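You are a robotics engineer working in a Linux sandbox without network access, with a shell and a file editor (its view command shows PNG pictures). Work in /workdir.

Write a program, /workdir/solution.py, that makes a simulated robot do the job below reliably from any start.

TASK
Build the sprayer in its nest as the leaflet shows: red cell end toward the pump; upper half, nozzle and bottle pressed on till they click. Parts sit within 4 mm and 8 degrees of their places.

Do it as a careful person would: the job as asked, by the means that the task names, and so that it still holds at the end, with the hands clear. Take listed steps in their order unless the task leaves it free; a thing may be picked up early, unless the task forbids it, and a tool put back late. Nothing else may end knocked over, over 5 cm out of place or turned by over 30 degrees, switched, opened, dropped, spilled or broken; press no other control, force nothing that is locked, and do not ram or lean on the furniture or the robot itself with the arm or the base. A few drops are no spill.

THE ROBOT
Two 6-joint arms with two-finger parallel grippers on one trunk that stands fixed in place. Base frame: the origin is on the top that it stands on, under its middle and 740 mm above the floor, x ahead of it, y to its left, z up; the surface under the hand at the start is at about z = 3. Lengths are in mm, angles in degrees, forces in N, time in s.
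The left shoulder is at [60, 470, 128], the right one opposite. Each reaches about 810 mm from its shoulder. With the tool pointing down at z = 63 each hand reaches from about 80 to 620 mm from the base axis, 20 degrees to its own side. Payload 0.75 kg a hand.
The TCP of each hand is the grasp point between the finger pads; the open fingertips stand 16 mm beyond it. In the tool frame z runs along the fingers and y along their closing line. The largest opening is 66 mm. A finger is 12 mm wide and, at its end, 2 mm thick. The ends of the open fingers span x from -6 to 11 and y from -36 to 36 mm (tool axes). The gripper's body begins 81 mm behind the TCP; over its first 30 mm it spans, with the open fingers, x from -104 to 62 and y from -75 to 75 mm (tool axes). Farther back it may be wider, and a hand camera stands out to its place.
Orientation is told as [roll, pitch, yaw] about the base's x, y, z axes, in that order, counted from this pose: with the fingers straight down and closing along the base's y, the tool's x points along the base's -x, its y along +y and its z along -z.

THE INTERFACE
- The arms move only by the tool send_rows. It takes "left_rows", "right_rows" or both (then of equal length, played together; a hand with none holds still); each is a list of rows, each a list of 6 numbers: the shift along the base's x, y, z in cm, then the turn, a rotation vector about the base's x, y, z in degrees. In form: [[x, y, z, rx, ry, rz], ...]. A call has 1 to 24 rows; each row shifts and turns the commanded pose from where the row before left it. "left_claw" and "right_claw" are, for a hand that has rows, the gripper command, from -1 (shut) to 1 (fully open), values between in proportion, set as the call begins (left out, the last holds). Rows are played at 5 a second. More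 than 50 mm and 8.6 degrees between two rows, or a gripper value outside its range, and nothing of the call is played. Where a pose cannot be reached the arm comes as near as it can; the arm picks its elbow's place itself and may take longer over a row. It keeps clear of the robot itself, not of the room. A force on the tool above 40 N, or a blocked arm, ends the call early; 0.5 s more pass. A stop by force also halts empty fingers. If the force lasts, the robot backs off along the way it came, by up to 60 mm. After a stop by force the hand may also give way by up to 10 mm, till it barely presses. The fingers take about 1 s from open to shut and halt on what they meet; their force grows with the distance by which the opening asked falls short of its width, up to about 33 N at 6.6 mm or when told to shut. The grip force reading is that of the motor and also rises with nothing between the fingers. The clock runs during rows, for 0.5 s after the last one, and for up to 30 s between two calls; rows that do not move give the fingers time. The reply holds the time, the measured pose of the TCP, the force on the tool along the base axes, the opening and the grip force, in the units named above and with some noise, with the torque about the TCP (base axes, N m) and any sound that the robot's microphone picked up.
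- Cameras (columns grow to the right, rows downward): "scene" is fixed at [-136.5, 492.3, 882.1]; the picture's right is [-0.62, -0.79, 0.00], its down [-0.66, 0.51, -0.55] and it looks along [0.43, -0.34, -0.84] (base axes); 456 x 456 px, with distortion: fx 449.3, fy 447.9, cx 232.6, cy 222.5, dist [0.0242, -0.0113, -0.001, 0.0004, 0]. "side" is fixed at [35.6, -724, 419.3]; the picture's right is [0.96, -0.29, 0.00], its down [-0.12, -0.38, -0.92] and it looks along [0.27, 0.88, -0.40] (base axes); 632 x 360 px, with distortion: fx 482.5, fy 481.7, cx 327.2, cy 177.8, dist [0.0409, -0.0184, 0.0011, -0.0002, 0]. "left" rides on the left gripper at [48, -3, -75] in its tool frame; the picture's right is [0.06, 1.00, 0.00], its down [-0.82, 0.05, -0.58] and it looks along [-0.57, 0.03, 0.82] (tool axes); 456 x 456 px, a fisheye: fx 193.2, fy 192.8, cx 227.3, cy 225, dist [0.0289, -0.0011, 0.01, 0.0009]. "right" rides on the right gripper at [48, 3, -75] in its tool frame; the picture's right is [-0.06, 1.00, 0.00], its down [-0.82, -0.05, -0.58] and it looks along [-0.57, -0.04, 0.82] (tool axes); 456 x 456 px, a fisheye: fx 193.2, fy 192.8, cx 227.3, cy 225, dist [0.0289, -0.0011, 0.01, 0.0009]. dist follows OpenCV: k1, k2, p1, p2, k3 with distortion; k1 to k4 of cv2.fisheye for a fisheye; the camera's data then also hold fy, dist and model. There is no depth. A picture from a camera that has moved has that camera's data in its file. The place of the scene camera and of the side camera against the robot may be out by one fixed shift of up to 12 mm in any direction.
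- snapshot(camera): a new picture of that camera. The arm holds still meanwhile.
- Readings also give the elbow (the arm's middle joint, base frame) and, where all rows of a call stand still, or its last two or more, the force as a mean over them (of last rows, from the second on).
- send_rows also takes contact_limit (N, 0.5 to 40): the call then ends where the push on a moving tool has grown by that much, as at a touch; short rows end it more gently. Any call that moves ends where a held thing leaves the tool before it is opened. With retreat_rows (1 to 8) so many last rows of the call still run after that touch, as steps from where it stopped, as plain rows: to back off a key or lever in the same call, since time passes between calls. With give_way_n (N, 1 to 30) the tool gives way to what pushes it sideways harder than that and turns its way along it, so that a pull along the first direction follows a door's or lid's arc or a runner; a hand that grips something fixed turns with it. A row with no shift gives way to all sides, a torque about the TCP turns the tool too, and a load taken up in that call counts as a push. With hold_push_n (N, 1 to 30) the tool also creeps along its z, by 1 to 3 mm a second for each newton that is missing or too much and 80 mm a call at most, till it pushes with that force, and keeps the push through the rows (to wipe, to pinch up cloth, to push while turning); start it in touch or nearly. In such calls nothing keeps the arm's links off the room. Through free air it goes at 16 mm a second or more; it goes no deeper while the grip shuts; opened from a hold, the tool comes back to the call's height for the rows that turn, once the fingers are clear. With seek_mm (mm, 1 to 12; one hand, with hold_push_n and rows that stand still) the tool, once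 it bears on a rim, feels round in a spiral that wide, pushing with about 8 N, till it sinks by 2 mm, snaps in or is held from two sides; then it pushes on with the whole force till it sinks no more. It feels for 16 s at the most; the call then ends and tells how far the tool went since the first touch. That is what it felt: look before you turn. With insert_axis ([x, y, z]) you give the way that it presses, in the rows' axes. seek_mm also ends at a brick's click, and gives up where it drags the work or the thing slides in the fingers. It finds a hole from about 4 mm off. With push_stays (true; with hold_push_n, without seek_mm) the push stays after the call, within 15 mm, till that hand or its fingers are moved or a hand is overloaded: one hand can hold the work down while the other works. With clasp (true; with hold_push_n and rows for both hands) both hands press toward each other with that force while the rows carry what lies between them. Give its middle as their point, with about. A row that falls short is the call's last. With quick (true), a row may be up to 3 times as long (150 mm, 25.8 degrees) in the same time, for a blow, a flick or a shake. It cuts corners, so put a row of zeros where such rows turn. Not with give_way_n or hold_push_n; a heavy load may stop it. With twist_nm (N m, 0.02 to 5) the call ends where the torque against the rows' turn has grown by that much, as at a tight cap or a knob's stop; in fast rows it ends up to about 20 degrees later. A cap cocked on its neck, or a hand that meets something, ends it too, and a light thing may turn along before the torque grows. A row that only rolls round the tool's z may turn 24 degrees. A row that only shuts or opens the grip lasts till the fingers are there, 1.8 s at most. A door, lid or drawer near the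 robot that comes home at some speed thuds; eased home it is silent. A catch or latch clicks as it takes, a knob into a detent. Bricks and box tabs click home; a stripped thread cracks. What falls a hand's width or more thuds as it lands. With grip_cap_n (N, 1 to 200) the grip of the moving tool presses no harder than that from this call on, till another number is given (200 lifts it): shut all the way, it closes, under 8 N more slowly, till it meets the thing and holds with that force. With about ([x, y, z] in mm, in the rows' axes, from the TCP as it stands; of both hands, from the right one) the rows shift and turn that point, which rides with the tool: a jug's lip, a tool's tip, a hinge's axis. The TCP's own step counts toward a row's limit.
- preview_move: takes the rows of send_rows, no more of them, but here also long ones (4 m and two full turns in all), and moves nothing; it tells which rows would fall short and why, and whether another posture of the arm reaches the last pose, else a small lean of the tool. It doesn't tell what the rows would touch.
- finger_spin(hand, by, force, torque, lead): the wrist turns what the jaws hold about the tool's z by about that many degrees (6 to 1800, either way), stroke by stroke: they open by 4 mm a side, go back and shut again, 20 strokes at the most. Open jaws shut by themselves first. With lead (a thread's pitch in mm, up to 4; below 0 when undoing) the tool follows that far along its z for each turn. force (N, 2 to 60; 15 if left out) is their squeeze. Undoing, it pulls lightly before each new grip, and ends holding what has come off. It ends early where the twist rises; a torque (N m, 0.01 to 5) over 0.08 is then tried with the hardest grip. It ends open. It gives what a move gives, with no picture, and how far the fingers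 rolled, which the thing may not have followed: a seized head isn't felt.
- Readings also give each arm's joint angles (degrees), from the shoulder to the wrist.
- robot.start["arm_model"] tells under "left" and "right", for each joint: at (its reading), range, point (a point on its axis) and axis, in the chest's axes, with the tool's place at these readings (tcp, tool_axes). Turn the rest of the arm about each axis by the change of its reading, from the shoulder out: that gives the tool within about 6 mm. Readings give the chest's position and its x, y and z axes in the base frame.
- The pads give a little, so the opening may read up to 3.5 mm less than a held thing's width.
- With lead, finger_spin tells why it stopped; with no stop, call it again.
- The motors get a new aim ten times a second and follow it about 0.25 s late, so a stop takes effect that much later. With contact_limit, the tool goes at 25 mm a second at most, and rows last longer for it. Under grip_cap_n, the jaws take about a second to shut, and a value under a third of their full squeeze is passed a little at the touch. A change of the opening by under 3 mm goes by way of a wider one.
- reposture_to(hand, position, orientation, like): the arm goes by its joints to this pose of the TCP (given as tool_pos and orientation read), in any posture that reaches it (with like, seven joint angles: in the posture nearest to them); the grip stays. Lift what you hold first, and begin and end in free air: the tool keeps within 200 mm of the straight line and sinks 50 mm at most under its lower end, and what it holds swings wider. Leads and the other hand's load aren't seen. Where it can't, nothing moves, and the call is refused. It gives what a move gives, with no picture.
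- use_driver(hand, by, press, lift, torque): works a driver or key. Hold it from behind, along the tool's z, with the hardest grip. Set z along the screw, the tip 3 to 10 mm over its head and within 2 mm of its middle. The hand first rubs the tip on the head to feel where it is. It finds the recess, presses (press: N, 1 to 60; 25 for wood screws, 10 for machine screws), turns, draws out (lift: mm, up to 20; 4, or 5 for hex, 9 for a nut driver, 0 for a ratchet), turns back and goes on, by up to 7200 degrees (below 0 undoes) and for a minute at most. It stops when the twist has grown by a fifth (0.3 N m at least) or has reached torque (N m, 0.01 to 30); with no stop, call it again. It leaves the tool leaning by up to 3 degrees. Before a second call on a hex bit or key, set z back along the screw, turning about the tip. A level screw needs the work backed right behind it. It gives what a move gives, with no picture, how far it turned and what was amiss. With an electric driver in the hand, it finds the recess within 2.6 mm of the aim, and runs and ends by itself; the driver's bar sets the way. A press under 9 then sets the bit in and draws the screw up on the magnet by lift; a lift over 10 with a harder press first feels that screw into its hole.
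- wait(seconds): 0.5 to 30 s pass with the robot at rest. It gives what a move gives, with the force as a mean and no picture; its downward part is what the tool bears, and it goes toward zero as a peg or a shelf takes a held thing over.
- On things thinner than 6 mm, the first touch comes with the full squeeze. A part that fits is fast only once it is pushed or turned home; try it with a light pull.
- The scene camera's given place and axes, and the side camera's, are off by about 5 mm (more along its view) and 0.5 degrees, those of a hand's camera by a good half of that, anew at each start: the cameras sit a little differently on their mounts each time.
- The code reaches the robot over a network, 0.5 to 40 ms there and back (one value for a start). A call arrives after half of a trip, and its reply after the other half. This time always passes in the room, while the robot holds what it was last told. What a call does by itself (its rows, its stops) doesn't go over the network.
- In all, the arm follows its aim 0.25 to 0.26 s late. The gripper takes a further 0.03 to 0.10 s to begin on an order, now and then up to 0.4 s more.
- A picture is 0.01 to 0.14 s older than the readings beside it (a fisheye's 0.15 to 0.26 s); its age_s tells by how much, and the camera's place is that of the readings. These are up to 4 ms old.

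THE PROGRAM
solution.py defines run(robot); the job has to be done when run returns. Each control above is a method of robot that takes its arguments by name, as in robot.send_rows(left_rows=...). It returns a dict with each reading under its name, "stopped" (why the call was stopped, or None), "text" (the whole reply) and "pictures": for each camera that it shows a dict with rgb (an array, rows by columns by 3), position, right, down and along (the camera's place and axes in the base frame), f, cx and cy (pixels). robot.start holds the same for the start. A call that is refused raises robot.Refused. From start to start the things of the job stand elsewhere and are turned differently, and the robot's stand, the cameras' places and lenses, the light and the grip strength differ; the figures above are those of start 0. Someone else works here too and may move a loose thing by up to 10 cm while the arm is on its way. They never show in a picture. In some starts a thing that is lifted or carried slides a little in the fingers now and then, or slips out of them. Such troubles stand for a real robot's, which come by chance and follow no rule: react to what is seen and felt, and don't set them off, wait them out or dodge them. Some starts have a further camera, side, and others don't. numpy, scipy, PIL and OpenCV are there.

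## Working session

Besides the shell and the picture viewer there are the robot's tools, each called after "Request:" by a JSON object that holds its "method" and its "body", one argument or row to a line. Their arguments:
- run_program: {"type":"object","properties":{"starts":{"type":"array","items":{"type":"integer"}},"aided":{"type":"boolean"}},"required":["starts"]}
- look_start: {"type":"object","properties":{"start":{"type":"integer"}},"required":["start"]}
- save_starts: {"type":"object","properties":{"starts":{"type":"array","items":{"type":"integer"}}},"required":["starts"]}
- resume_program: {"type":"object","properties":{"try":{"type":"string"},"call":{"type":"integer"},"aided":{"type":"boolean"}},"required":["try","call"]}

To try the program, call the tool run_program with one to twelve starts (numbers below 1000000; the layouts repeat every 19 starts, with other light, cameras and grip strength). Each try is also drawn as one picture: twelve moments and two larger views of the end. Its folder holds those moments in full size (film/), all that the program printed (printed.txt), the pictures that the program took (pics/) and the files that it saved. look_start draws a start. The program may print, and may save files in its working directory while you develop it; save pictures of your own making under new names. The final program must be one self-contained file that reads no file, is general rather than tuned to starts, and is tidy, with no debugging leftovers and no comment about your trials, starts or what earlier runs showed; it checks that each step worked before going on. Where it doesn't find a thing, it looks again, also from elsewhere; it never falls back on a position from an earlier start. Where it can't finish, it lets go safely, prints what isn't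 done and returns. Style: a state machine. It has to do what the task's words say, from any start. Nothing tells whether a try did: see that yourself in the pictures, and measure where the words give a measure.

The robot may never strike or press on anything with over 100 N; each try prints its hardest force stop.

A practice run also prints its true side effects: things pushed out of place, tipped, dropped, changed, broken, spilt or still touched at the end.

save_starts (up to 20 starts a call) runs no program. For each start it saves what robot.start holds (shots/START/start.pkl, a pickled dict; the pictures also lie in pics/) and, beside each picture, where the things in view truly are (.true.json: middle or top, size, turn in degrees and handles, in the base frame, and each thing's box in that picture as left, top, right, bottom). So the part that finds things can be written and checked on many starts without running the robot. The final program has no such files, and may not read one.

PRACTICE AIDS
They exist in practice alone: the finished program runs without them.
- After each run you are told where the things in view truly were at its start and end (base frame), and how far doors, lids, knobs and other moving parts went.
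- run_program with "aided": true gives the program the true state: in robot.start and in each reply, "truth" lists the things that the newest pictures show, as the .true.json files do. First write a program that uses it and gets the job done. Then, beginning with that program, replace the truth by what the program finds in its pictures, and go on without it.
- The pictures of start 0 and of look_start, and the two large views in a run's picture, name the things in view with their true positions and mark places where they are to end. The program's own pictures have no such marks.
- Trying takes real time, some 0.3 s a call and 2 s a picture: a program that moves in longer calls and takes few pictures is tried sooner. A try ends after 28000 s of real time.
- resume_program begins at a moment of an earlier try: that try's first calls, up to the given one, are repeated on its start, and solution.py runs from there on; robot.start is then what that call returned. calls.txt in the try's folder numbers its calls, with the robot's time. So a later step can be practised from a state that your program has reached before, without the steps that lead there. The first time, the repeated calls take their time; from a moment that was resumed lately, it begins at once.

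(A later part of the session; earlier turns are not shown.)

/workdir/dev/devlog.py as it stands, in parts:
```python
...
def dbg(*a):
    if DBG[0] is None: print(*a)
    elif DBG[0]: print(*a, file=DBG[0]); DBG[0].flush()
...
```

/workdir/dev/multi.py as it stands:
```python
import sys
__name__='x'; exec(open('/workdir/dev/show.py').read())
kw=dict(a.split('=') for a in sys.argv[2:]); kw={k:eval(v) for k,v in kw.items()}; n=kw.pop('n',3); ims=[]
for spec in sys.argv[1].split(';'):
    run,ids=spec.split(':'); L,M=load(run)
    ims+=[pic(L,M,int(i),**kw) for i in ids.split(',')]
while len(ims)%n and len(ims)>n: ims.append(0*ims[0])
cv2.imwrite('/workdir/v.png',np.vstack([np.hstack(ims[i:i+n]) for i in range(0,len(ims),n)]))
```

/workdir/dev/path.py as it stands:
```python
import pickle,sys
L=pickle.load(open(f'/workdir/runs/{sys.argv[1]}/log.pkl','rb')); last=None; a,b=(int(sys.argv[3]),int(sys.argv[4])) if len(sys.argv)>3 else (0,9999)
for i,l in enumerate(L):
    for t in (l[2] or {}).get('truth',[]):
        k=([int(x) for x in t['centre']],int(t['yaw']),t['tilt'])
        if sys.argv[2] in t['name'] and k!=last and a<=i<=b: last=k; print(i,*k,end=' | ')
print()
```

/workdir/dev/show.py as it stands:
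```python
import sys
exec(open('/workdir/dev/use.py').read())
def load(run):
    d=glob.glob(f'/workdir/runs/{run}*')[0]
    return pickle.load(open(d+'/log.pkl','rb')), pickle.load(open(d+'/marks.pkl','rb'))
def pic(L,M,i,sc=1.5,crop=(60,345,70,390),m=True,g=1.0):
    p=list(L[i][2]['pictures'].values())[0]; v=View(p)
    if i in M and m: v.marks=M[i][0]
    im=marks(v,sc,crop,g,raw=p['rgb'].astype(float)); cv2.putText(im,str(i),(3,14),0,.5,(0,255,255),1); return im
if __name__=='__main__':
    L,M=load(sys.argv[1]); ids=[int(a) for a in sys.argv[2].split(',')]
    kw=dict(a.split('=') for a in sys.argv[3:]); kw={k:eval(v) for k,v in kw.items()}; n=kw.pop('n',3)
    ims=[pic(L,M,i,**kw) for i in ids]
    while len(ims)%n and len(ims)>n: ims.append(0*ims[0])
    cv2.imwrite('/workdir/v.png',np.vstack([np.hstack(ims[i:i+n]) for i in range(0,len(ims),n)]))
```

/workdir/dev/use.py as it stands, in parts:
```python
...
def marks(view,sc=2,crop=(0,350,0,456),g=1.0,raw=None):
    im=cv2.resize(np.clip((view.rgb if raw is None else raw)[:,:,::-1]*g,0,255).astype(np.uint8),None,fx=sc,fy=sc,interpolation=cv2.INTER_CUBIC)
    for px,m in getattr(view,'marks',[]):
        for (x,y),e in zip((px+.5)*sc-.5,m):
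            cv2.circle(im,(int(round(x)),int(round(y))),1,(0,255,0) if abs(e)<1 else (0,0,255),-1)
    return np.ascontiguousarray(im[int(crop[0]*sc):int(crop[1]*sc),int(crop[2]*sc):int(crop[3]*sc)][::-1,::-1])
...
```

Request:
{"method": "run_program", "body": {
  "starts": [61,64,66,68,71,72,73,74,75,76,77,78],
  "aided": true
}}

```text
start 61: the program ran to its end; ended at 881 s after 661 calls; force stops 0; side effects: none; picture: runs/050_start61/film.png
truly, at the start (base frame, mm): lower housing half middle [136.0, 232.0, 8.0], turned -82.0 degrees; sprayer pump middle [136.0, -8.0, 20.0], turned 155.0 degrees; purple battery cell middle [240.0, -54.0, 15.0], turned 10.0 degrees; flanged bottle collar middle [180.0, -261.0, 20.0], turned -90.0 degrees; black-keyed switch panel middle [345.0, -225.0, 23.0], turned 0.0 degrees; muzzle plate middle [345.0, -301.0, 23.0], turned 0.0 degrees; upper housing half middle [389.0, 254.0, 10.0], turned -8.0 degrees; spray nozzle middle [284.0, -327.0, 15.0], turned 0.0 degrees; sprayer bottle middle [189.0, -322.0, 24.0], turned -90.0 degrees; sprayer leaflet middle [513.0, -187.0, 133.0], turned -87.0 degrees
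truly, at the end (base frame, mm): lower housing half middle [234.0, -20.0, 18.0], turned -89.0 degrees; sprayer pump middle [293.0, -21.0, 28.0], turned -89.0 degrees; purple battery cell middle [194.0, 60.0, 23.0], turned -89.0 degrees; flanged bottle collar middle [267.0, -77.0, 28.0], turned -90.0 degrees; black-keyed switch panel middle [291.0, 76.0, 28.0], turned 1.0 degrees; muzzle plate middle [295.0, -118.0, 28.0], turned 1.0 degrees; upper housing half middle [234.0, -20.0, 38.0], turned -89.0 degrees; spray nozzle middle [295.0, -127.0, 27.0], turned 1.0 degrees; sprayer bottle middle [221.0, -77.0, 27.0], turned -90.0 degrees; sprayer leaflet middle [513.0, -187.0, 133.0], turned -87.0 degrees
Setback: the pump is not where it was
Setback: the upper half has not clicked
The sprayer is built.

start 64: the program ran to its end; ended at 653 s after 484 calls; force stops 0; side effects: none; picture: runs/050_start64/film.png
truly, at the start (base frame, mm): lower housing half middle [104.0, 238.0, 8.0], turned -85.0 degrees; sprayer pump middle [311.0, 57.0, 12.0], turned 91.0 degrees; purple battery cell middle [255.0, 95.0, 15.0], turned 41.0 degrees; flanged bottle collar middle [130.0, -261.0, 20.0], turned -90.0 degrees; black-keyed switch panel middle [295.0, -225.0, 23.0], turned 0.0 degrees; muzzle plate middle [295.0, -301.0, 23.0], turned 0.0 degrees; upper housing half middle [420.0, 294.0, 10.0], turned -71.0 degrees; spray nozzle middle [234.0, -327.0, 15.0], turned 0.0 degrees; sprayer bottle middle [139.0, -322.0, 24.0], turned -90.0 degrees; sprayer leaflet middle [455.0, -165.0, 133.0], turned -90.0 degrees
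truly, at the end (base frame, mm): lower housing half middle [184.0, -18.0, 18.0], turned -89.0 degrees; sprayer pump middle [243.0, -22.0, 28.0], turned -89.0 degrees; purple battery cell middle [145.0, 62.0, 23.0], turned -88.0 degrees; flanged bottle collar middle [217.0, -76.0, 28.0], turned -89.0 degrees; black-keyed switch panel middle [242.0, 76.0, 28.0], turned 1.0 degrees; muzzle plate middle [245.0, -116.0, 28.0], turned 1.0 degrees; upper housing half middle [184.0, -19.0, 38.0], turned -89.0 degrees; spray nozzle middle [245.0, -126.0, 28.0], turned 3.0 degrees; sprayer bottle middle [172.0, -77.0, 27.0], turned -89.0 degrees; sprayer leaflet middle [455.0, -165.0, 133.0], turned -90.0 degrees
The sprayer is built.

start 66: the program ran to its end; ended at 817 s after 602 calls; force stops 0; side effects: none; picture: runs/050_start66/film.png
truly, at the start (base frame, mm): lower housing half middle [21.0, 251.0, 8.0], turned -69.0 degrees; sprayer pump middle [149.0, -106.0, 15.0], turned 28.0 degrees; purple battery cell middle [120.0, 7.0, 15.0], turned 76.0 degrees; flanged bottle collar middle [80.0, -211.0, 20.0], turned -90.0 degrees; black-keyed switch panel middle [245.0, -174.0, 23.0], turned 0.0 degrees; muzzle plate middle [245.0, -251.0, 23.0], turned 0.0 degrees; upper housing half middle [351.0, 405.0, 10.0], turned -139.0 degrees; spray nozzle middle [184.0, -277.0, 15.0], turned 0.0 degrees; sprayer bottle middle [89.0, -272.0, 24.0], turned -90.0 degrees; sprayer leaflet middle [424.0, -98.0, 133.0], turned -90.0 degrees
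truly, at the end (base frame, mm): lower housing half middle [133.0, 30.0, 18.0], turned -89.0 degrees; sprayer pump middle [193.0, 25.0, 28.0], turned -89.0 degrees; purple battery cell middle [92.0, 109.0, 23.0], turned -90.0 degrees; flanged bottle collar middle [167.0, -28.0, 28.0], turned -89.0 degrees; black-keyed switch panel middle [191.0, 124.0, 28.0], turned 1.0 degrees; muzzle plate middle [195.0, -68.0, 28.0], turned 1.0 degrees; upper housing half middle [134.0, 29.0, 38.0], turned -89.0 degrees; spray nozzle middle [195.0, -77.0, 28.0], turned 1.0 degrees; sprayer bottle middle [122.0, -29.0, 27.0], turned -89.0 degrees; sprayer leaflet middle [424.0, -98.0, 133.0], turned -90.0 degrees
truly, parts that move: door lever turns from 0 (shut) to 40 (open) degrees: -0 at the start, -0 to -0 on the way, -0 at the end
Setback: the lower half does not lie in the fingers as it should
Setback: the lower half does not lie in the fingers as it should
Setback: the lower half does not lie in the fingers as it should
Setback: the upper half does not lie in the fingers as it should
Setback: the left arm was stopped: stopped in row 1 (left hand): the held thing left the tool; the commanded pose is now the measured one
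The sprayer is built.

start 68: the program ran to its end; ended at 736 s after 546 calls; force stops 0; side effects: none; picture: runs/050_start68/film.png
truly, at the start (base frame, mm): lower housing half middle [259.0, 277.0, 8.0], turned -96.0 degrees; sprayer pump middle [360.0, -369.0, 12.0], turned 90.0 degrees; purple battery cell middle [286.0, -7.0, 15.0], turned 163.0 degrees; flanged bottle collar middle [230.0, -211.0, 20.0], turned -90.0 degrees; black-keyed switch panel middle [395.0, -174.0, 23.0], turned 0.0 degrees; muzzle plate middle [395.0, -251.0, 23.0], turned 0.0 degrees; upper housing half middle [544.0, 236.0, 10.0], turned 91.0 degrees; spray nozzle middle [334.0, -277.0, 15.0], turned 0.0 degrees; sprayer bottle middle [239.0, -272.0, 24.0], turned -90.0 degrees; sprayer leaflet middle [557.0, -106.0, 133.0], turned -91.0 degrees
truly, at the end (base frame, mm): lower housing half middle [284.0, 32.0, 18.0], turned -89.0 degrees; sprayer pump middle [343.0, 33.0, 28.0], turned -89.0 degrees; purple battery cell middle [244.0, 113.0, 23.0], turned -90.0 degrees; flanged bottle collar middle [317.0, -25.0, 28.0], turned -89.0 degrees; black-keyed switch panel middle [341.0, 127.0, 28.0], turned 1.0 degrees; muzzle plate middle [345.0, -66.0, 28.0], turned 1.0 degrees; upper housing half middle [284.0, 32.0, 38.0], turned -89.0 degrees; spray nozzle middle [345.0, -76.0, 28.0], turned 0.0 degrees; sprayer bottle middle [272.0, -26.0, 27.0], turned -89.0 degrees; sprayer leaflet middle [557.0, -106.0, 133.0], turned -91.0 degrees
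truly, parts that move: door lever turns from 0 (shut) to 40 (open) degrees: -0 at the start, -0 to -0 on the way, -0 at the end
Setback: the pump is not where it was
The sprayer is built.

start 71: the program ran to its end; ended at 837 s after 577 calls; force stops 0; side effects: none; picture: runs/050_start71/film.png
truly, at the start (base frame, mm): lower housing half middle [219.0, 318.0, 8.0], turned -98.0 degrees; sprayer pump middle [267.0, -96.0, 20.0], turned -116.0 degrees; purple battery cell middle [181.0, -362.0, 7.0], turned -112.0 degrees; flanged bottle collar middle [180.0, -211.0, 20.0], turned -90.0 degrees; black-keyed switch panel middle [345.0, -174.0, 23.0], turned 0.0 degrees; muzzle plate middle [345.0, -251.0, 23.0], turned 0.0 degrees; upper housing half middle [468.0, 330.0, 10.0], turned 22.0 degrees; spray nozzle middle [284.0, -277.0, 15.0], turned 0.0 degrees; sprayer bottle middle [189.0, -272.0, 24.0], turned -90.0 degrees; sprayer leaflet middle [498.0, -26.0, 133.0], turned -87.0 degrees
truly, at the end (base frame, mm): lower housing half middle [233.0, 30.0, 18.0], turned -89.0 degrees; sprayer pump middle [293.0, 25.0, 28.0], turned -89.0 degrees; purple battery cell middle [192.0, 108.0, 23.0], turned -89.0 degrees; flanged bottle collar middle [267.0, -28.0, 28.0], turned -90.0 degrees; black-keyed switch panel middle [291.0, 124.0, 28.0], turned 1.0 degrees; muzzle plate middle [295.0, -69.0, 28.0], turned 1.0 degrees; upper housing half middle [234.0, 30.0, 38.0], turned -89.0 degrees; spray nozzle middle [295.0, -78.0, 28.0], turned 1.0 degrees; sprayer bottle middle [221.0, -28.0, 27.0], turned -90.0 degrees; sprayer leaflet middle [498.0, -26.0, 133.0], turned -87.0 degrees
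Setback: the lower half has swung in the fingers
The sprayer is built.

start 72: the program ran to its end; ended at 684 s after 493 calls; force stops 0; side effects: none; picture: runs/050_start72/film.png
truly, at the start (base frame, mm): lower housing half middle [141.0, 260.0, 8.0], turned -71.0 degrees; sprayer pump middle [200.0, -77.0, 20.0], turned 127.0 degrees; purple battery cell middle [267.0, -357.0, 7.0], turned -45.0 degrees; flanged bottle collar middle [180.0, -211.0, 20.0], turned -90.0 degrees; black-keyed switch panel middle [345.0, -174.0, 23.0], turned 0.0 degrees; muzzle plate middle [345.0, -251.0, 23.0], turned 0.0 degrees; upper housing half middle [504.0, 313.0, 10.0], turned 22.0 degrees; spray nozzle middle [284.0, -277.0, 15.0], turned 0.0 degrees; sprayer bottle middle [189.0, -272.0, 24.0], turned -90.0 degrees; sprayer leaflet middle [519.0, -96.0, 133.0], turned -86.0 degrees
truly, at the end (base frame, mm): lower housing half middle [234.0, 30.0, 18.0], turned -89.0 degrees; sprayer pump middle [293.0, 29.0, 28.0], turned -89.0 degrees; purple battery cell middle [193.0, 110.0, 23.0], turned -89.0 degrees; flanged bottle collar middle [267.0, -27.0, 28.0], turned -90.0 degrees; black-keyed switch panel middle [292.0, 125.0, 28.0], turned 1.0 degrees; muzzle plate middle [295.0, -68.0, 28.0], turned 1.0 degrees; upper housing half middle [234.0, 30.0, 38.0], turned -89.0 degrees; spray nozzle middle [295.0, -77.0, 27.0], turned 1.0 degrees; sprayer bottle middle [221.0, -27.0, 27.0], turned -90.0 degrees; sprayer leaflet middle [519.0, -96.0, 133.0], turned -86.0 degrees
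Setback: the upper half is not where it was
The sprayer is built.

start 73: the program ran to its end; ended at 604 s after 446 calls; force stops 0; side effects: none; picture: runs/050_start73/film.png
truly, at the start (base frame, mm): lower housing half middle [222.0, 252.0, 8.0], turned -76.0 degrees; sprayer pump middle [269.0, -192.0, 18.0], turned 89.0 degrees; purple battery cell middle [344.0, -112.0, 11.0], turned -134.0 degrees; flanged bottle collar middle [180.0, -211.0, 20.0], turned -90.0 degrees; black-keyed switch panel middle [345.0, -175.0, 23.0], turned 0.0 degrees; muzzle plate middle [345.0, -251.0, 23.0], turned 0.0 degrees; upper housing half middle [479.0, 363.0, 10.0], turned 97.0 degrees; spray nozzle middle [284.0, -277.0, 15.0], turned 0.0 degrees; sprayer bottle middle [189.0, -272.0, 24.0], turned -90.0 degrees; sprayer leaflet middle [521.0, -76.0, 133.0], turned -89.0 degrees
truly, at the end (base frame, mm): lower housing half middle [234.0, 32.0, 18.0], turned -89.0 degrees; sprayer pump middle [294.0, 29.0, 28.0], turned -89.0 degrees; purple battery cell middle [195.0, 111.0, 23.0], turned -90.0 degrees; flanged bottle collar middle [267.0, -26.0, 28.0], turned -89.0 degrees; black-keyed switch panel middle [292.0, 126.0, 28.0], turned 1.0 degrees; muzzle plate middle [295.0, -67.0, 28.0], turned 1.0 degrees; upper housing half middle [234.0, 32.0, 38.0], turned -89.0 degrees; spray nozzle middle [295.0, -77.0, 27.0], turned 0.0 degrees; sprayer bottle middle [222.0, -27.0, 27.0], turned -89.0 degrees; sprayer leaflet middle [521.0, -76.0, 133.0], turned -89.0 degrees
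Setback: the upper half is not where it was
The sprayer is built.

start 74: the program ran to its end; ended at 1442 s after 1121 calls; force stops 0; side effects: none; picture: runs/050_start74/film.png
truly, at the start (base frame, mm): lower housing half middle [277.0, 322.0, 8.0], turned -112.0 degrees; sprayer pump middle [357.0, 67.0, 20.0], turned 143.0 degrees; purple battery cell middle [440.0, -129.0, 13.0], turned -79.0 degrees; flanged bottle collar middle [280.0, -211.0, 20.0], turned -90.0 degrees; black-keyed switch panel middle [445.0, -175.0, 23.0], turned 0.0 degrees; muzzle plate middle [445.0, -251.0, 23.0], turned 0.0 degrees; upper housing half middle [527.0, 366.0, 10.0], turned -89.0 degrees; spray nozzle middle [384.0, -277.0, 15.0], turned 0.0 degrees; sprayer bottle middle [289.0, -272.0, 24.0], turned -90.0 degrees; sprayer leaflet middle [610.0, -74.0, 133.0], turned -86.0 degrees
truly, at the end (base frame, mm): lower housing half middle [341.0, 42.0, 26.0], turned -82.0 degrees; sprayer pump middle [400.0, 50.0, 36.0], turned -83.0 degrees; purple battery cell middle [292.0, 118.0, 24.0], turned -84.0 degrees; flanged bottle collar middle [380.0, -10.0, 41.0], turned -82.0 degrees; black-keyed switch panel middle [388.0, 143.0, 28.0], turned 7.0 degrees; muzzle plate middle [412.0, -48.0, 45.0], turned 7.0 degrees; upper housing half middle [340.0, 44.0, 46.0], turned -83.0 degrees; spray nozzle middle [309.0, -20.0, 17.0], turned 179.0 degrees; sprayer bottle middle [289.0, -272.0, 24.0], turned -90.0 degrees
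Setback: the cell is not where it was
Setback: the muzzle plate does not lie in its seat
Setback: the nozzle is not where it was
Setback: the nozzle does not click
Setback: the nozzle does not click
Setback: the nozzle does not click
Setback: the nozzle does not click
Setback: the nozzle does not click
Setback: the nozzle does not click
Setback: the nozzle does not click
Setback: the nozzle does not click
Not done: nozzle, bottle

start 75: the program ran to its end; ended at 631 s after 447 calls; force stops 0; side effects: none; picture: runs/050_start75/film.png
truly, at the start (base frame, mm): lower housing half middle [314.0, 220.0, 8.0], turned -117.0 degrees; sprayer pump middle [425.0, -482.0, 12.0], turned -144.0 degrees; purple battery cell middle [218.0, -239.0, 13.0], turned 59.0 degrees; flanged bottle collar middle [280.0, -311.0, 20.0], turned -90.0 degrees; black-keyed switch panel middle [445.0, -274.0, 23.0], turned 0.0 degrees; muzzle plate middle [445.0, -351.0, 23.0], turned 0.0 degrees; upper housing half middle [590.0, 349.0, 10.0], turned -153.0 degrees; spray nozzle middle [385.0, -377.0, 15.0], turned 0.0 degrees; sprayer bottle middle [289.0, -372.0, 24.0], turned -90.0 degrees; sprayer leaflet middle [605.0, -201.0, 133.0], turned -88.0 degrees
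truly, at the end (base frame, mm): lower housing half middle [334.0, -70.0, 18.0], turned -89.0 degrees; sprayer pump middle [393.0, -73.0, 28.0], turned -89.0 degrees; purple battery cell middle [293.0, 9.0, 23.0], turned -89.0 degrees; flanged bottle collar middle [367.0, -127.0, 28.0], turned -91.0 degrees; black-keyed switch panel middle [392.0, 24.0, 28.0], turned 1.0 degrees; muzzle plate middle [395.0, -168.0, 28.0], turned 1.0 degrees; upper housing half middle [334.0, -70.0, 38.0], turned -89.0 degrees; spray nozzle middle [395.0, -177.0, 27.0], turned 0.0 degrees; sprayer bottle middle [321.0, -127.0, 27.0], turned -91.0 degrees; sprayer leaflet middle [605.0, -201.0, 133.0], turned -88.0 degrees
The sprayer is built.

start 76: the program ran to its end; ended at 617 s after 468 calls; force stops 0; side effects: none; picture: runs/050_start76/film.png
truly, at the start (base frame, mm): lower housing half middle [160.0, 267.0, 8.0], turned -68.0 degrees; sprayer pump middle [370.0, -110.0, 12.0], turned -8.0 degrees; purple battery cell middle [309.0, 49.0, 15.0], turned -113.0 degrees; flanged bottle collar middle [230.0, -211.0, 20.0], turned -90.0 degrees; black-keyed switch panel middle [395.0, -174.0, 23.0], turned 0.0 degrees; muzzle plate middle [395.0, -251.0, 23.0], turned 0.0 degrees; upper housing half middle [445.0, 387.0, 10.0], turned -85.0 degrees; spray nozzle middle [334.0, -277.0, 15.0], turned 0.0 degrees; sprayer bottle middle [239.0, -272.0, 24.0], turned -90.0 degrees; sprayer leaflet middle [552.0, -105.0, 133.0], turned -88.0 degrees
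truly, at the end (base frame, mm): lower housing half middle [284.0, 30.0, 18.0], turned -89.0 degrees; sprayer pump middle [343.0, 28.0, 28.0], turned -89.0 degrees; purple battery cell middle [243.0, 109.0, 23.0], turned -89.0 degrees; flanged bottle collar middle [317.0, -27.0, 28.0], turned -90.0 degrees; black-keyed switch panel middle [342.0, 125.0, 28.0], turned 1.0 degrees; muzzle plate middle [345.0, -68.0, 28.0], turned 1.0 degrees; upper housing half middle [284.0, 30.0, 38.0], turned -89.0 degrees; spray nozzle middle [345.0, -77.0, 28.0], turned 1.0 degrees; sprayer bottle middle [272.0, -28.0, 27.0], turned -90.0 degrees; sprayer leaflet middle [552.0, -105.0, 133.0], turned -88.0 degrees
The sprayer is built.

start 77: the program ran to its end; ended at 683 s after 546 calls; force stops 0; side effects: none; picture: runs/050_start77/film.png
truly, at the start (base frame, mm): lower housing half middle [142.0, 186.0, 8.0], turned -64.0 degrees; sprayer pump middle [96.0, -175.0, 12.0], turned 114.0 degrees; purple battery cell middle [303.0, -473.0, 7.0], turned -128.0 degrees; flanged bottle collar middle [230.0, -261.0, 20.0], turned -90.0 degrees; black-keyed switch panel middle [395.0, -224.0, 23.0], turned 0.0 degrees; muzzle plate middle [395.0, -301.0, 23.0], turned 0.0 degrees; upper housing half middle [470.0, 399.0, 10.0], turned 76.0 degrees; spray nozzle middle [334.0, -327.0, 15.0], turned 0.0 degrees; sprayer bottle middle [239.0, -322.0, 24.0], turned -90.0 degrees; sprayer leaflet middle [560.0, -90.0, 133.0], turned -92.0 degrees
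truly, at the end (base frame, mm): lower housing half middle [284.0, -20.0, 18.0], turned -89.0 degrees; purple battery cell middle [243.0, 60.0, 23.0], turned -90.0 degrees; flanged bottle collar middle [318.0, -78.0, 28.0], turned -90.0 degrees; black-keyed switch panel middle [343.0, 74.0, 28.0], turned 0.0 degrees; muzzle plate middle [344.0, -119.0, 28.0], turned 0.0 degrees; upper housing half middle [284.0, -20.0, 38.0], turned -90.0 degrees; spray nozzle middle [344.0, -127.0, 27.0], turned -1.0 degrees; sprayer bottle middle [272.0, -78.0, 27.0], turned -90.0 degrees; sprayer leaflet middle [560.0, -90.0, 133.0], turned -92.0 degrees
The sprayer is built.

start 78: the program ran to its end; ended at 731 s after 544 calls; force stops 0; side effects: none; picture: runs/050_start78/film.png
truly, at the start (base frame, mm): lower housing half middle [178.0, 266.0, 8.0], turned -66.0 degrees; sprayer pump middle [124.0, -123.0, 12.0], turned 116.0 degrees; purple battery cell middle [299.0, 98.0, 15.0], turned 109.0 degrees; flanged bottle collar middle [230.0, -261.0, 20.0], turned -90.0 degrees; black-keyed switch panel middle [395.0, -225.0, 23.0], turned 0.0 degrees; muzzle plate middle [395.0, -301.0, 23.0], turned 0.0 degrees; upper housing half middle [492.0, 354.0, 10.0], turned 136.0 degrees; spray nozzle middle [334.0, -327.0, 15.0], turned 0.0 degrees; sprayer bottle middle [239.0, -322.0, 24.0], turned -90.0 degrees; sprayer leaflet middle [573.0, -178.0, 133.0], turned -93.0 degrees
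truly, at the end (base frame, mm): lower housing half middle [284.0, -20.0, 18.0], turned -89.0 degrees; sprayer pump middle [343.0, -22.0, 28.0], turned -89.0 degrees; purple battery cell middle [244.0, 59.0, 23.0], turned -90.0 degrees; flanged bottle collar middle [317.0, -78.0, 28.0], turned -89.0 degrees; black-keyed switch panel middle [341.0, 75.0, 28.0], turned 0.0 degrees; muzzle plate middle [345.0, -118.0, 28.0], turned 1.0 degrees; upper housing half middle [284.0, -21.0, 38.0], turned -89.0 degrees; spray nozzle middle [345.0, -127.0, 28.0], turned 0.0 degrees; sprayer bottle middle [272.0, -79.0, 27.0], turned -89.0 degrees; sprayer leaflet middle [573.0, -178.0, 133.0], turned -93.0 degrees
truly, parts that move: door lever turns from 0 (shut) to 40 (open) degrees: -0 at the start, -0 to -0 on the way, -0 at the end
The sprayer is built.
```

```bash
cd /workdir; python dev/path.py 050_start77 pump | tail -8; grep -n "STATE\|SETBACK\|HEARD\|plan" runs/050_start74/dbg.txt | grep -v "choose\|release\|recover" | cut -c1-140 | head -90
```

```text
0 [96, -175, 12] 114 0 | 117 [97, -175, 12] 114 0 | 118 [97, -175, 22] 114 0 | 119 [97, -176, 58] 114 0 | 121 [314, -47, 78] -59 0 | 122 [345, -20, 59] -90 0 | 124 [343, -21, 45] -90 1 | 125 [342, -21, 40] -90 1 | 127 [343, -21, 37] -90 1 | 128 [344, -22, 32] -90 1 | 129 [344, -24, 28] -90 0 | 158 [344, -23, 28] -90 0 | 167 [344, -23, 27] -90 0 | 168 [344, -23, 28] -90 0 | 171 [344, -22, 28] -90 0 | 183 [344, -23, 28] -90 0 | 184 [344, -22, 28] -90 0 | 190 [344, -23, 28] -90 0 | 191 [344, -22, 28] -90 0 | 198 [344, -23, 28] -90 0 | 215 [344, -23, 27] -90 0 | 218 [344, -23, 28] -90 0 | 239 [344, -22, 28] -90 0 | 244 [343, -22, 28] -90 0 | 245 [343, -21, 28] -90 0 | 248 [343, -21, 28] -89 0 | 250 [343, -21, 28] -90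 0 | 262 [342, -24, 28] -91 0 | 265 [342, -24, 28] -90 0 | 266 [342, -24, 28] -91 0 | 284 [342, -24, 28] -90 0 | 285 [342, -24, 28] -91 0 | 293 [342, -24, 28] -90 0 | 296 [342, -24, 28] -91 0 | 306 [342, -24, 27] -91 0 | 309 [342, -25, 28] -91 0 | 312 [342, -24, 28] -90 0 | 314 [343, -24, 28] -90 0 | 315 [343, -23, 28] -90 0 | 317 [342, -23, 28] -90 0 | 320 [342, -24, 28] -90 0 | 321 [342, -23, 28] -90 0 | 326 [342, -24, 28] -91 0 | 328 [342, -24, 27] -91 0 | 331 [342, -24, 28] -91 0 | 373 [343, -24, 28] -91 0 | 387 [343, -25, 27] -91 0 | 393 [343, -25, 28] -91 0 | 437 [344, -25, 28] -90 0 | 442 [344, -25, 27] -90 0 | 443 [344, -25, 28] -90 0 | 496 [344, -24, 28] -90 0 | 497 [343, -21, 28] -89 0 | 498 [343, -20, 28] -89 0 | 500 [343, -20, 28] -88 0 | 502 [344, -20, 28] -88 0 | 504 [344, -20, 29] -88 1 | 506 [343, -21, 28] -89 0 | 530 [343, -21, 27] -89 0 | 532 [343, -22, 27] -89 0 | 537 [343, -23, 27] -89 0 | 538 [344, -23, 28] -89 0 | 
1:STATE take_bearings nest call 0
5:STATE find lower half call 4
25:STATE find cell call 7
44:STATE move_aside pump call 12
45:   plan pump 0.2 left [0 0 0] 9 lean 0 roll 0.0
52:STATE park pump call 24
57:STATE find upper half call 37
71:STATE fetch lower half call 42
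72:   plan lower half 1.0 left [-66.   74.3  -6.5] 9 lean 7 roll 0.0
79:STATE lay lower half call 53
89:STATE check lower half call 79
93:STATE fetch cell call 81
94:   plan cell 10.8 right [0 0 0] 9 lean 41 roll 0.0
95:   plan cell 0.3 right [0 0 0] 9 lean 3 roll 0.0
96:   plan cell 0.2 right [0 0 0] 9 lean 3 roll 0.0
97:STATE move_aside cell call 81
98:   plan cell 0.3 right [0 0 0] 9 lean 3 roll 0.0
99:   plan cell 0.2 right [0 0 0] 9 lean 3 roll 0.0
106:STATE park cell call 95
111:STATE fetch cell call 108
112:   plan cell 1.3 left [0 0 0] 9 lean 10 roll 0.0
114:SETBACK the cell is not where it was
116:STATE inspect cell call 115
119:STATE find cell call 117
125:STATE fetch cell call 120
126:   plan cell 1.5 left [0 0 0] 9 lean 10 roll 0.0
133:STATE bed cell call 134
138:STATE check cell call 150
143:STATE fetch pump call 153
144:   plan pump 0.1 left [0 0 0] 9 lean 0 roll 0.0
151:STATE bed pump call 166
156:STATE check pump call 178
161:STATE fetch collar call 181
162:   plan collar 0.1 right [0 0 7] 6 lean 0 roll 0.0
170:STATE slot collar call 193
182:STATE check collar call 227
186:STATE fetch muzzle plate call 228
187:   plan muzzle plate 0.3 right [ 0  0 11] 7 lean 0 roll 0.0
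194:STATE slot muzzle plate call 241
211:STATE check muzzle plate call 288
222:SETBACK the muzzle plate does not lie in its seat
224:STATE inspect muzzle plate call 297
227:STATE fetch muzzle plate call 300
228:   plan muzzle plate 0.1 right [ 0  0 11] 7 lean 16 roll 0.0
235:STATE slot muzzle plate call 311
247:STATE check muzzle plate call 345
251:STATE fetch switch panel call 346
252:   plan switch panel 0.3 right [ 0  0 11] 7 lean 0 roll 0.0
253:STATE move_aside switch panel call 346
254:   plan switch panel 0.3 right [ 0  0 11] 7 lean 0 roll 0.0
262:STATE park switch panel call 357
267:STATE fetch switch panel call 372
268:   plan switch panel 0.1 left [ 0  0 11] 7 lean 0 roll 0.0
275:STATE slot switch panel call 386
287:STATE check switch panel call 422
292:STATE inspect upper half call 423
299:STATE fetch upper half call 425
300:   plan upper half 0.1 left [-66.   74.3   7. ] 9 lean 0 roll 0.0
307:STATE close upper half call 436
320:   HEARD snap 1
323:STATE check upper half call 474
324:STATE press upper half call 474
329:STATE fetch nozzle call 491
330:   plan nozzle 1.9 right [ 0 -1  0] 7 lean 17 roll 0.0
332:SETBACK the nozzle is not where it was
335:STATE find nozzle call 498
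339:STATE fetch nozzle call 501
340:   plan nozzle 1.9 right [ 0 -1  0] 7 lean 16 roll 0.0
348:STATE push nozzle call 514
397:SETBACK the nozzle does not click
399:STATE push nozzle call 586
445:SETBACK the nozzle does not click
447:STATE park nozzle call 650
452:STATE fetch nozzle call 662
453:   plan nozzle 2.0 right [ 0 -1  0] 7 lean 17 roll 0.0
460:STATE push nozzle call 674
505:SETBACK the nozzle does not click
507:STATE push nozzle call 741
553:SETBACK the nozzle does not click
555:STATE push nozzle call 804
601:SETBACK the nozzle does not click
603:STATE park nozzle call 872
608:STATE fetch nozzle call 884
609:   plan nozzle 2.0 right [ 0 -1  0] 7 lean 17 roll 0.0
617:STATE push nozzle call 895
664:SETBACK the nozzle does not click
666:STATE push nozzle call 969
712:SETBACK the nozzle does not click
714:STATE push nozzle call 1038
760:SETBACK the nozzle does not click
```

View /workdir/runs/050_start74/film.png

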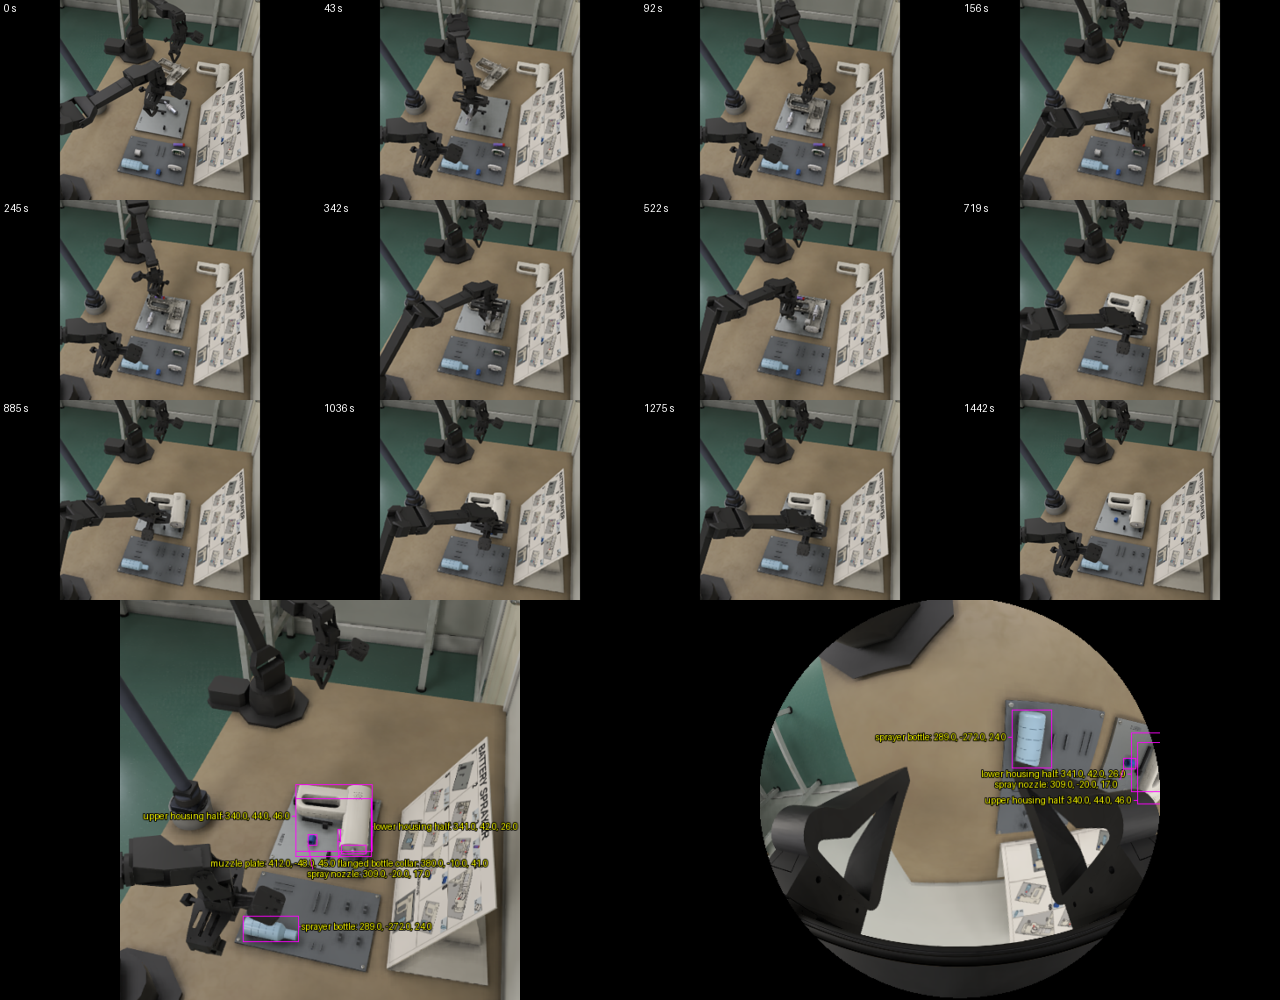

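```bash
cd /workdir; python dev/path.py 050_start74 nozzle 0 540; sed -n 329,396p runs/050_start74/dbg.txt | cut -c1-150; python dev/multi.py "050_start74:495,498,500,503,505,516" sc=1.4 n=3 "crop=(0,345,20,436)"
```

```text
0 [384, -277, 15] 0 90 | 493 [387, -223, 15] 14 90 | 511 [386, -220, 15] 14 90 | 512 [385, -222, 22] 14 90 | 513 [383, -222, 55] 14 90 | 515 [389, -134, 81] -121 98 | 516 [393, -92, 56] -176 79 | 518 [393, -92, 38] -176 78 | 520 [395, -94, 36] -176 78 | 521 [392, -92, 35] -176 78 | 522 [393, -91, 29] -176 78 | 524 [394, -93, 29] -176 78 | 525 [392, -92, 29] -175 77 | 527 [394, -91, 29] -175 77 | 528 [392, -92, 29] -175 77 | 529 [393, -94, 28] -176 78 | 530 [394, -90, 31] -175 77 | 531 [394, -92, 30] -175 77 | 532 [393, -89, 29] -176 78 | 533 [392, -86, 28] -176 78 | 534 [393, -84, 30] -176 78 | 535 [397, -83, 29] -176 78 | 536 [398, -82, 28] -177 78 | 537 [399, -82, 28] -176 78 | 538 [399, -82, 27] -177 78 | 539 [400, -81, 26] -176 78 | 540 [401, -80, 27] -176 78 | 
STATE fetch nozzle call 491
   plan nozzle 1.9 right [ 0 -1  0] 7 lean 17 roll 0.0
   look 494 r nest 1.00/0.22 nozzle 0.00/1.00
SETBACK the nozzle is not where it was
STATE recover nozzle call 494
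STATE choose nozzle call 498
STATE find nozzle call 498
   look 501 r nest 0.86/0.45 lower half 0.39/0.13
   guess 501 nozzle 0.91 [ 391. -225.   16.] -162 1.00/1.00 mark 2.0
STATE choose nozzle call 501
STATE fetch nozzle call 501
   plan nozzle 1.9 right [ 0 -1  0] 7 lean 16 roll 0.0
   look 503 r nest 1.00/0.37 nozzle 0.87/1.00
   look 505 r nest 1.00/0.34 nozzle 0.71/1.00
   settle 2 [ 0.3 -0.3  1.3 -0.4  0.9 -0.4]
   settle 2 [0.3 0.4 0.7 1.  0.5 0.1]
   gripped nozzle 16.6 [-0.1 -0.2 -0.8 -0.3 -1.1 -0.2]
   widened nozzle -12 [0.58 0.53] [0.75 0.51]
   look 514 r nest 1.00/0.33 nozzle 0.75/0.51
STATE push nozzle call 514
   look 517 r nest 0.99/0.27 lower half 0.48/0.54 nozzle 0.73/0.52
   look 519 r nest 0.98/0.25 lower half 0.65/0.42 nozzle 0.77/0.50
   settle 2 [ 0.8  0.4  2.3 -0.1 -0.5 -0.2]
   look 523 r nest 1.00/0.23 lower half 0.57/0.43 nozzle 0.73/0.52
   settle 8 [-0.7 -0.1  0.  -0.3 -0.3 -0.1]
   offset nozzle [  0.6 -18.8   0.3   0.3   0.    0.1] T [394, -92, 30] -175 77 [16, 43]
   push [ -0.  -16.5  -0.7  -0.2  -0.    0.1] [-4.  -3.4  1.2]
   push [ -1.5 -13.5  -1.4  -0.3   0.    0.1] [-5.4 -4.9  0.5]
   push [  0.3 -10.7   0.5  -0.1   0.   -0.4] [-5.9 -5.8  0.1]
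   push [ 3.8 -9.4 -0.3 -0.2 -0.  -0.2] [-4.6 -6.8  1. ]
   push [ 4.9 -9.3 -1.1 -0.3 -0.  -0.8] [-4.8 -9.   1.2]
   push [ 5.3 -9.  -1.3 -0.3 -0.  -0.7] [ -5.1 -10.7   0.5]
   push [ 5.5 -8.7 -2.1 -0.3  0.  -0.8] [ -6.4 -11.9   0.3]
   push [ 7.3 -7.8 -3.3 -0.7  0.  -0.5] [ -7.3 -13.   -0. ]
   push [ 7.7 -6.8 -2.5 -0.6  0.  -0.6] [ -5.2 -12.9   0.6]
   push [ 3.2  5.3  0.2  0.3 -0.  -0.3] [-5.  -9.6  1.4]
   push [ 3.5  5.6  0.3  0.  -0.  -0.3] [-5.1 -8.1  1. ]
   push [ 5.5  7.5  0.4  0.1 -0.  -0.5] [-4.7 -8.5  1.3]
   push [ 6.4  8.1  1.1  0.1 -0.  -0.7] [-4.5 -8.8  1.3]
   look 547 r nest 0.77/0.25 lower half 0.03/0.45 nozzle 0.74/0.52
   settle 5 [-0.3 -0.  -0.3  0.4  1.2  0.7]
   offset nozzle [  0.6 -19.    0.5  -0.4  -0.   -0.7] T [394, -92, 30] -176 78 [16, 43]
   push [ -2.4 -14.8  -1.8  -0.1   0.    0.2] [-5.1 -4.1  0.8]
   push [ -2.8 -11.5  -1.8  -0.2   0.    0.2] [-5.1 -4.3  0.9]
   push [-0.6 -9.6 -0.6 -0.3  0.   0.2] [-5.5 -4.7  0.1]
   push [-0.5 -5.2  0.8  0.  -0.   0.2] [-5.4 -4.8  0.6]
   push [-1.3 -3.3 -0.1 -0.2  0.  -0.1] [-5.2 -4.9  1. ]
   push [-1.4  0.1 -0.2  0.1  0.   0.2] [-5.9 -4.7  0.6]
   push [-1.2  1.5 -1.4 -0.  -0.   0.3] [-5.4 -5.1  0.5]
   push [-0.5  3.   0.2  0.1 -0.   0.2] [-5.7 -4.9 -0.1]
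   push [-0.1  5.9 -0.1  0.1 -0.   0.1] [-5.7 -5.2  0.2]
   push [-0.4  7.2 -0.2  0.  -0.   0.1] [-5.  -4.8  0.6]
   push [ 0.7  7.9 -0.7 -0.  -0.  -0. ] [-6.  -6.2  0.2]
   push [ 1.7  9.3 -0.8  0.  -0.  -0.1] [-5.7 -6.2  0.1]
   look 567 r nest 0.70/0.25 lower half 0.00/0.44 nozzle 0.75/0.52
   settle 2 [-0.5  0.  -0.4  0.1  0.2  0.2]
   offset nozzle [  0.6 -19.1   0.7  -0.1  -0.   -0.2] T [394, -92, 30] -175 78 [17, 44]
   push [ -2.  -16.2  -1.1   0.1   0.   -0.1] [-4.5 -3.6  0.5]
   push [ -0.9 -13.   -0.5  -0.4  -0.    0.4] [-4.3 -3.8  0.8]
   push [ -1.1 -10.4  -1.   -0.3   0.    0.1] [-5.  -4.6  1.2]
   push [ 0.4 -5.3  0.1 -0.   0.  -0.1] [-5.4 -5.3  0.9]
   push [ 0.3 -3.6 -0.6 -0.1 -0.  -0. ] [-3.8 -4.3  1. ]
   push [ 0.4 -1.3  0.6  0.1  0.  -0. ] [-5.5 -4.6  0.3]
   push [ 0.6  1.1  1.   0.  -0.  -0. ] [-5.6 -4.8  0.5]
   push [ 1.2  3.6  1.2  0.  -0.  -0. ] [-5.5 -5.1  0.3]
   push [ 0.3  5.7  1.2  0.3  0.  -0.1] [-4.1 -4.   1.2]
   push [-0.6  6.8  0.9  0.1  0.   0. ] [-5.3 -4.8  0.6]
   push [-0.9  9.1  0.5 -0.1  0.   0.1] [-6.1 -5.2  0.6]Traceback (most recent call last):
  File "/workdir/dev/multi.py", line 6, in <module>
    ims+=[pic(L,M,int(i),**kw) for i in ids.split(',')]
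          ~~~^^^^^^^^^^^^^^^^^
  File "<string>", line 7, in pic
IndexError: list index out of range
```

```bash
cd /workdir; cat dev/show.py; cat > /tmp/nz.py <<'EOF'
import pickle,cv2,numpy as np
ims=[]
for run,ids in (('050_start74',(501,503,505,514)),):
    L=pickle.load(open(f'runs/{run}/log.pkl','rb')); M=pickle.load(open(f'runs/{run}/marks.pkl','rb'))
    for i in ids:
        p=list(L[i][2]['pictures'].values())[0]['rgb'].astype(int)
        m=(p[...,2]-p[...,0]>50)&(p[...,0]<60); 
        n,lab,st,c=cv2.connectedComponentsWithStats(m.astype(np.uint8)); k=1+st[1:,4].argmax(); x,y=c[k].astype(int)
        ims.append(cv2.resize(p[y-36:y+36,x-36:x+36,::-1].astype(np.uint8),None,fx=6,fy=6,interpolation=cv2.INTER_CUBIC))
cv2.imwrite('v.png',np.hstack(ims))
EOF
python /tmp/nz.py
cat > dev/pushes.py <<'EOF'
import re,glob,sys,numpy as np
np.set_printoptions(precision=1,suppress=True,linewidth=200)
for want in ('nozzle','bottle'):
  print(want)
  for d in sorted(glob.glob('/workdir/runs/'+sys.argv[1])):
    cur=None; rows=[]; out=[]
    def flush(tag):
        global rows
        if rows and cur==want:
            r=np.array(rows); ax=1 if want=='nozzle' else 0; early=r[:,ax]<-5
            f=-(r[:,6+ax]-r[0,6+ax])
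            out.append('%s lat %.1f/%.1f z %.1f F %.0f/%.0f end %.1f'%(tag,np.abs(r[early,1-ax]).max(initial=0),np.abs(r[~early,1-ax]).max(initial=0),np.abs(r[:,2]).max(),f[early].max(initial=0),f[~early].max(initial=0),r[-1,ax]))
        rows=[]
    for l in open(d+'/dbg.txt'):
        m=re.match(r'STATE (\w+) (.*) call',l)
        if m: flush('ok ' if m[1]=='release' else 'BAD'); cur=m[2] if m[1]=='push' else None
        elif l.startswith('   push'): rows.append([float(x) for x in re.findall(r'-?\d+\.?\d*',l)])
        elif l.startswith('   look'): flush('BAD')
    if out: print(' ',d[-11:],' | '.join(out[:3]))
EOF
python dev/pushes.py "0[45][90]_*"
```

```text
import sys
exec(open('/workdir/dev/use.py').read())
def load(run):
    d=glob.glob(f'/workdir/runs/{run}*')[0]
    return pickle.load(open(d+'/log.pkl','rb')), pickle.load(open(d+'/marks.pkl','rb'))
def pic(L,M,i,sc=1.5,crop=(60,345,70,390),m=True,g=1.0):
    p=list(L[i][2]['pictures'].values())[0]; v=View(p)
    if i in M and m: v.marks=M[i][0]
    im=marks(v,sc,crop,g,raw=p['rgb'].astype(float)); cv2.putText(im,str(i),(3,14),0,.5,(0,255,255),1); return im
if __name__=='__main__':
    L,M=load(sys.argv[1]); ids=[int(a) for a in sys.argv[2].split(',')]
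    kw=dict(a.split('=') for a in sys.argv[3:]); kw={k:eval(v) for k,v in kw.items()}; n=kw.pop('n',3)
    ims=[pic(L,M,i,**kw) for i in ids]
    while len(ims)%n and len(ims)>n: ims.append(0*ims[0])
    cv2.imwrite('/workdir/v.png',np.vstack([np.hstack(ims[i:i+n]) for i in range(0,len(ims),n)]))
nozzle
  040_start21 ok  lat 2.3/3.2 z 2.8 F -0/6 end 4.9
  040_start22 ok  lat 2.1/7.7 z 8.7 F 1/6 end 7.8
  040_start24 ok  lat 0.9/2.2 z 1.7 F -0/7 end 0.9
  040_start26 ok  lat 1.3/2.1 z 2.7 F 1/6 end 1.3
  040_start27 ok  lat 0.6/0.3 z 0.5 F 3/7 end 1.4
  049_start49 ok  lat 0.5/1.1 z 1.6 F 1/6 end 2.2
  049_start55 ok  lat 1.5/2.4 z 1.5 F 2/7 end -0.4
  049_start57 ok  lat 0.5/0.3 z 1.3 F 3/7 end 0.5
  049_start62 ok  lat 0.8/0.3 z 1.3 F 7/9 end -1.9
  049_start63 ok  lat 1.3/0.1 z 0.9 F 4/7 end -1.2
  049_start65 ok  lat 1.0/0.2 z 1.9 F 1/6 end 1.8
  049_start66 ok  lat 1.6/0.7 z 2.2 F 3/7 end 0.9
  049_start67 ok  lat 2.0/0.5 z 1.5 F 1/7 end 1.4
  049_start69 ok  lat 1.4/2.0 z 0.9 F 2/6 end 0.3
  049_start70 ok  lat 1.3/1.7 z 2.1 F 10/17 end 3.1
  050_start61 ok  lat 1.0/0.6 z 1.1 F 9/9 end -2.0
  050_start64 ok  lat 1.4/0.6 z 1.4 F 1/6 end 1.9
  050_start66 ok  lat 1.4/1.7 z 1.7 F 1/6 end 1.5
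  050_start68 ok  lat 1.2/1.6 z 1.0 F 2/6 end 0.3
  050_start71 ok  lat 1.2/1.3 z 1.2 F 1/7 end 3.5
  050_start72 ok  lat 3.0/0.3 z 3.5 F 2/7 end 1.1
  050_start73 ok  lat 1.7/1.6 z 2.4 F 5/5 end -2.5
  050_start74 BAD lat 7.7/6.4 z 3.3 F 10/6 end 8.1 | BAD lat 2.8/1.7 z 1.8 F 1/2 end 9.3 | BAD lat 2.0/1.2 z 1.2 F 2/2 end 9.1
  050_start75 ok  lat 1.0/1.6 z 1.0 F 2/7 end 1.8
  050_start76 ok  lat 0.9/0.7 z 1.5 F 5/6 end -0.7
  050_start77 ok  lat 0.7/2.3 z 1.5 F 1/8 end 4.3
  050_start78 ok  lat 2.7/0.2 z 2.2 F 2/7 end 0.2
bottle
  040_start21 ok  lat 1.9/1.7 z 0.6 F 9/2 end 0.9
  040_start22 BAD lat 0.8/0.9 z 0.7 F 1/1 end 8.4 | BAD lat 1.6/1.5 z 0.6 F 1/1 end 8.8 | BAD lat 0.4/0.8 z 0.8 F 0/1 end 8.2
  040_start24 ok  lat 1.4/1.3 z 1.0 F 2/3 end 0.7
  040_start26 ok  lat 0.3/0.9 z 0.6 F 0/3 end 1.3
  040_start27 ok  lat 1.0/0.8 z 1.1 F 1/3 end 0.5
  049_start49 ok  lat 1.2/1.0 z 0.8 F 1/2 end 1.1
  049_start55 ok  lat 1.5/3.0 z 1.3 F 7/4 end 2.2
  049_start57 ok  lat 1.2/1.2 z 0.7 F 1/2 end 0.5
  049_start62 ok  lat 0.7/1.3 z 0.8 F 0/2 end 0.4
  049_start63 ok  lat 1.0/0.9 z 1.5 F 0/2 end 2.3
  049_start65 ok  lat 2.4/0.8 z 0.8 F 0/3 end 0.8
  049_start66 BAD lat 2.1/0.0 z 1.6 F 8/0 end -15.2 | BAD lat 3.6/0.0 z 0.8 F 20/0 end -16.3 | ok  lat 1.3/1.1 z 0.7 F 13/11 end 1.8
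  049_start67 ok  lat 0.5/1.0 z 0.6 F 1/3 end 1.1
  049_start69 ok  lat 1.5/1.6 z 0.8 F 2/3 end 0.9
  049_start70 ok  lat 1.9/0.8 z 0.9 F 2/2 end 3.8
  050_start61 ok  lat 0.8/0.9 z 0.8 F 2/4 end 1.6
  050_start64 ok  lat 0.8/1.6 z 1.0 F 0/3 end 0.7
  050_start66 ok  lat 8.9/0.9 z 1.0 F 0/3 end 1.2
  050_start68 ok  lat 0.9/1.6 z 0.8 F 1/2 end 0.5
  050_start71 ok  lat 1.4/0.8 z 2.5 F 5/6 end -0.3
  050_start72 ok  lat 1.8/1.3 z 1.4 F 2/3 end 0.3
  050_start73 ok  lat 1.1/0.7 z 1.5 F 2/3 end 1.4
  050_start75 ok  lat 0.6/1.1 z 1.0 F 1/3 end 2.8
  050_start76 ok  lat 1.0/0.4 z 0.6 F 7/8 end -0.3
  050_start77 ok  lat 1.9/0.6 z 0.8 F 5/6 end 2.9
  050_start78 ok  lat 0.9/0.9 z 1.2 F 1/4 end 1.1
```

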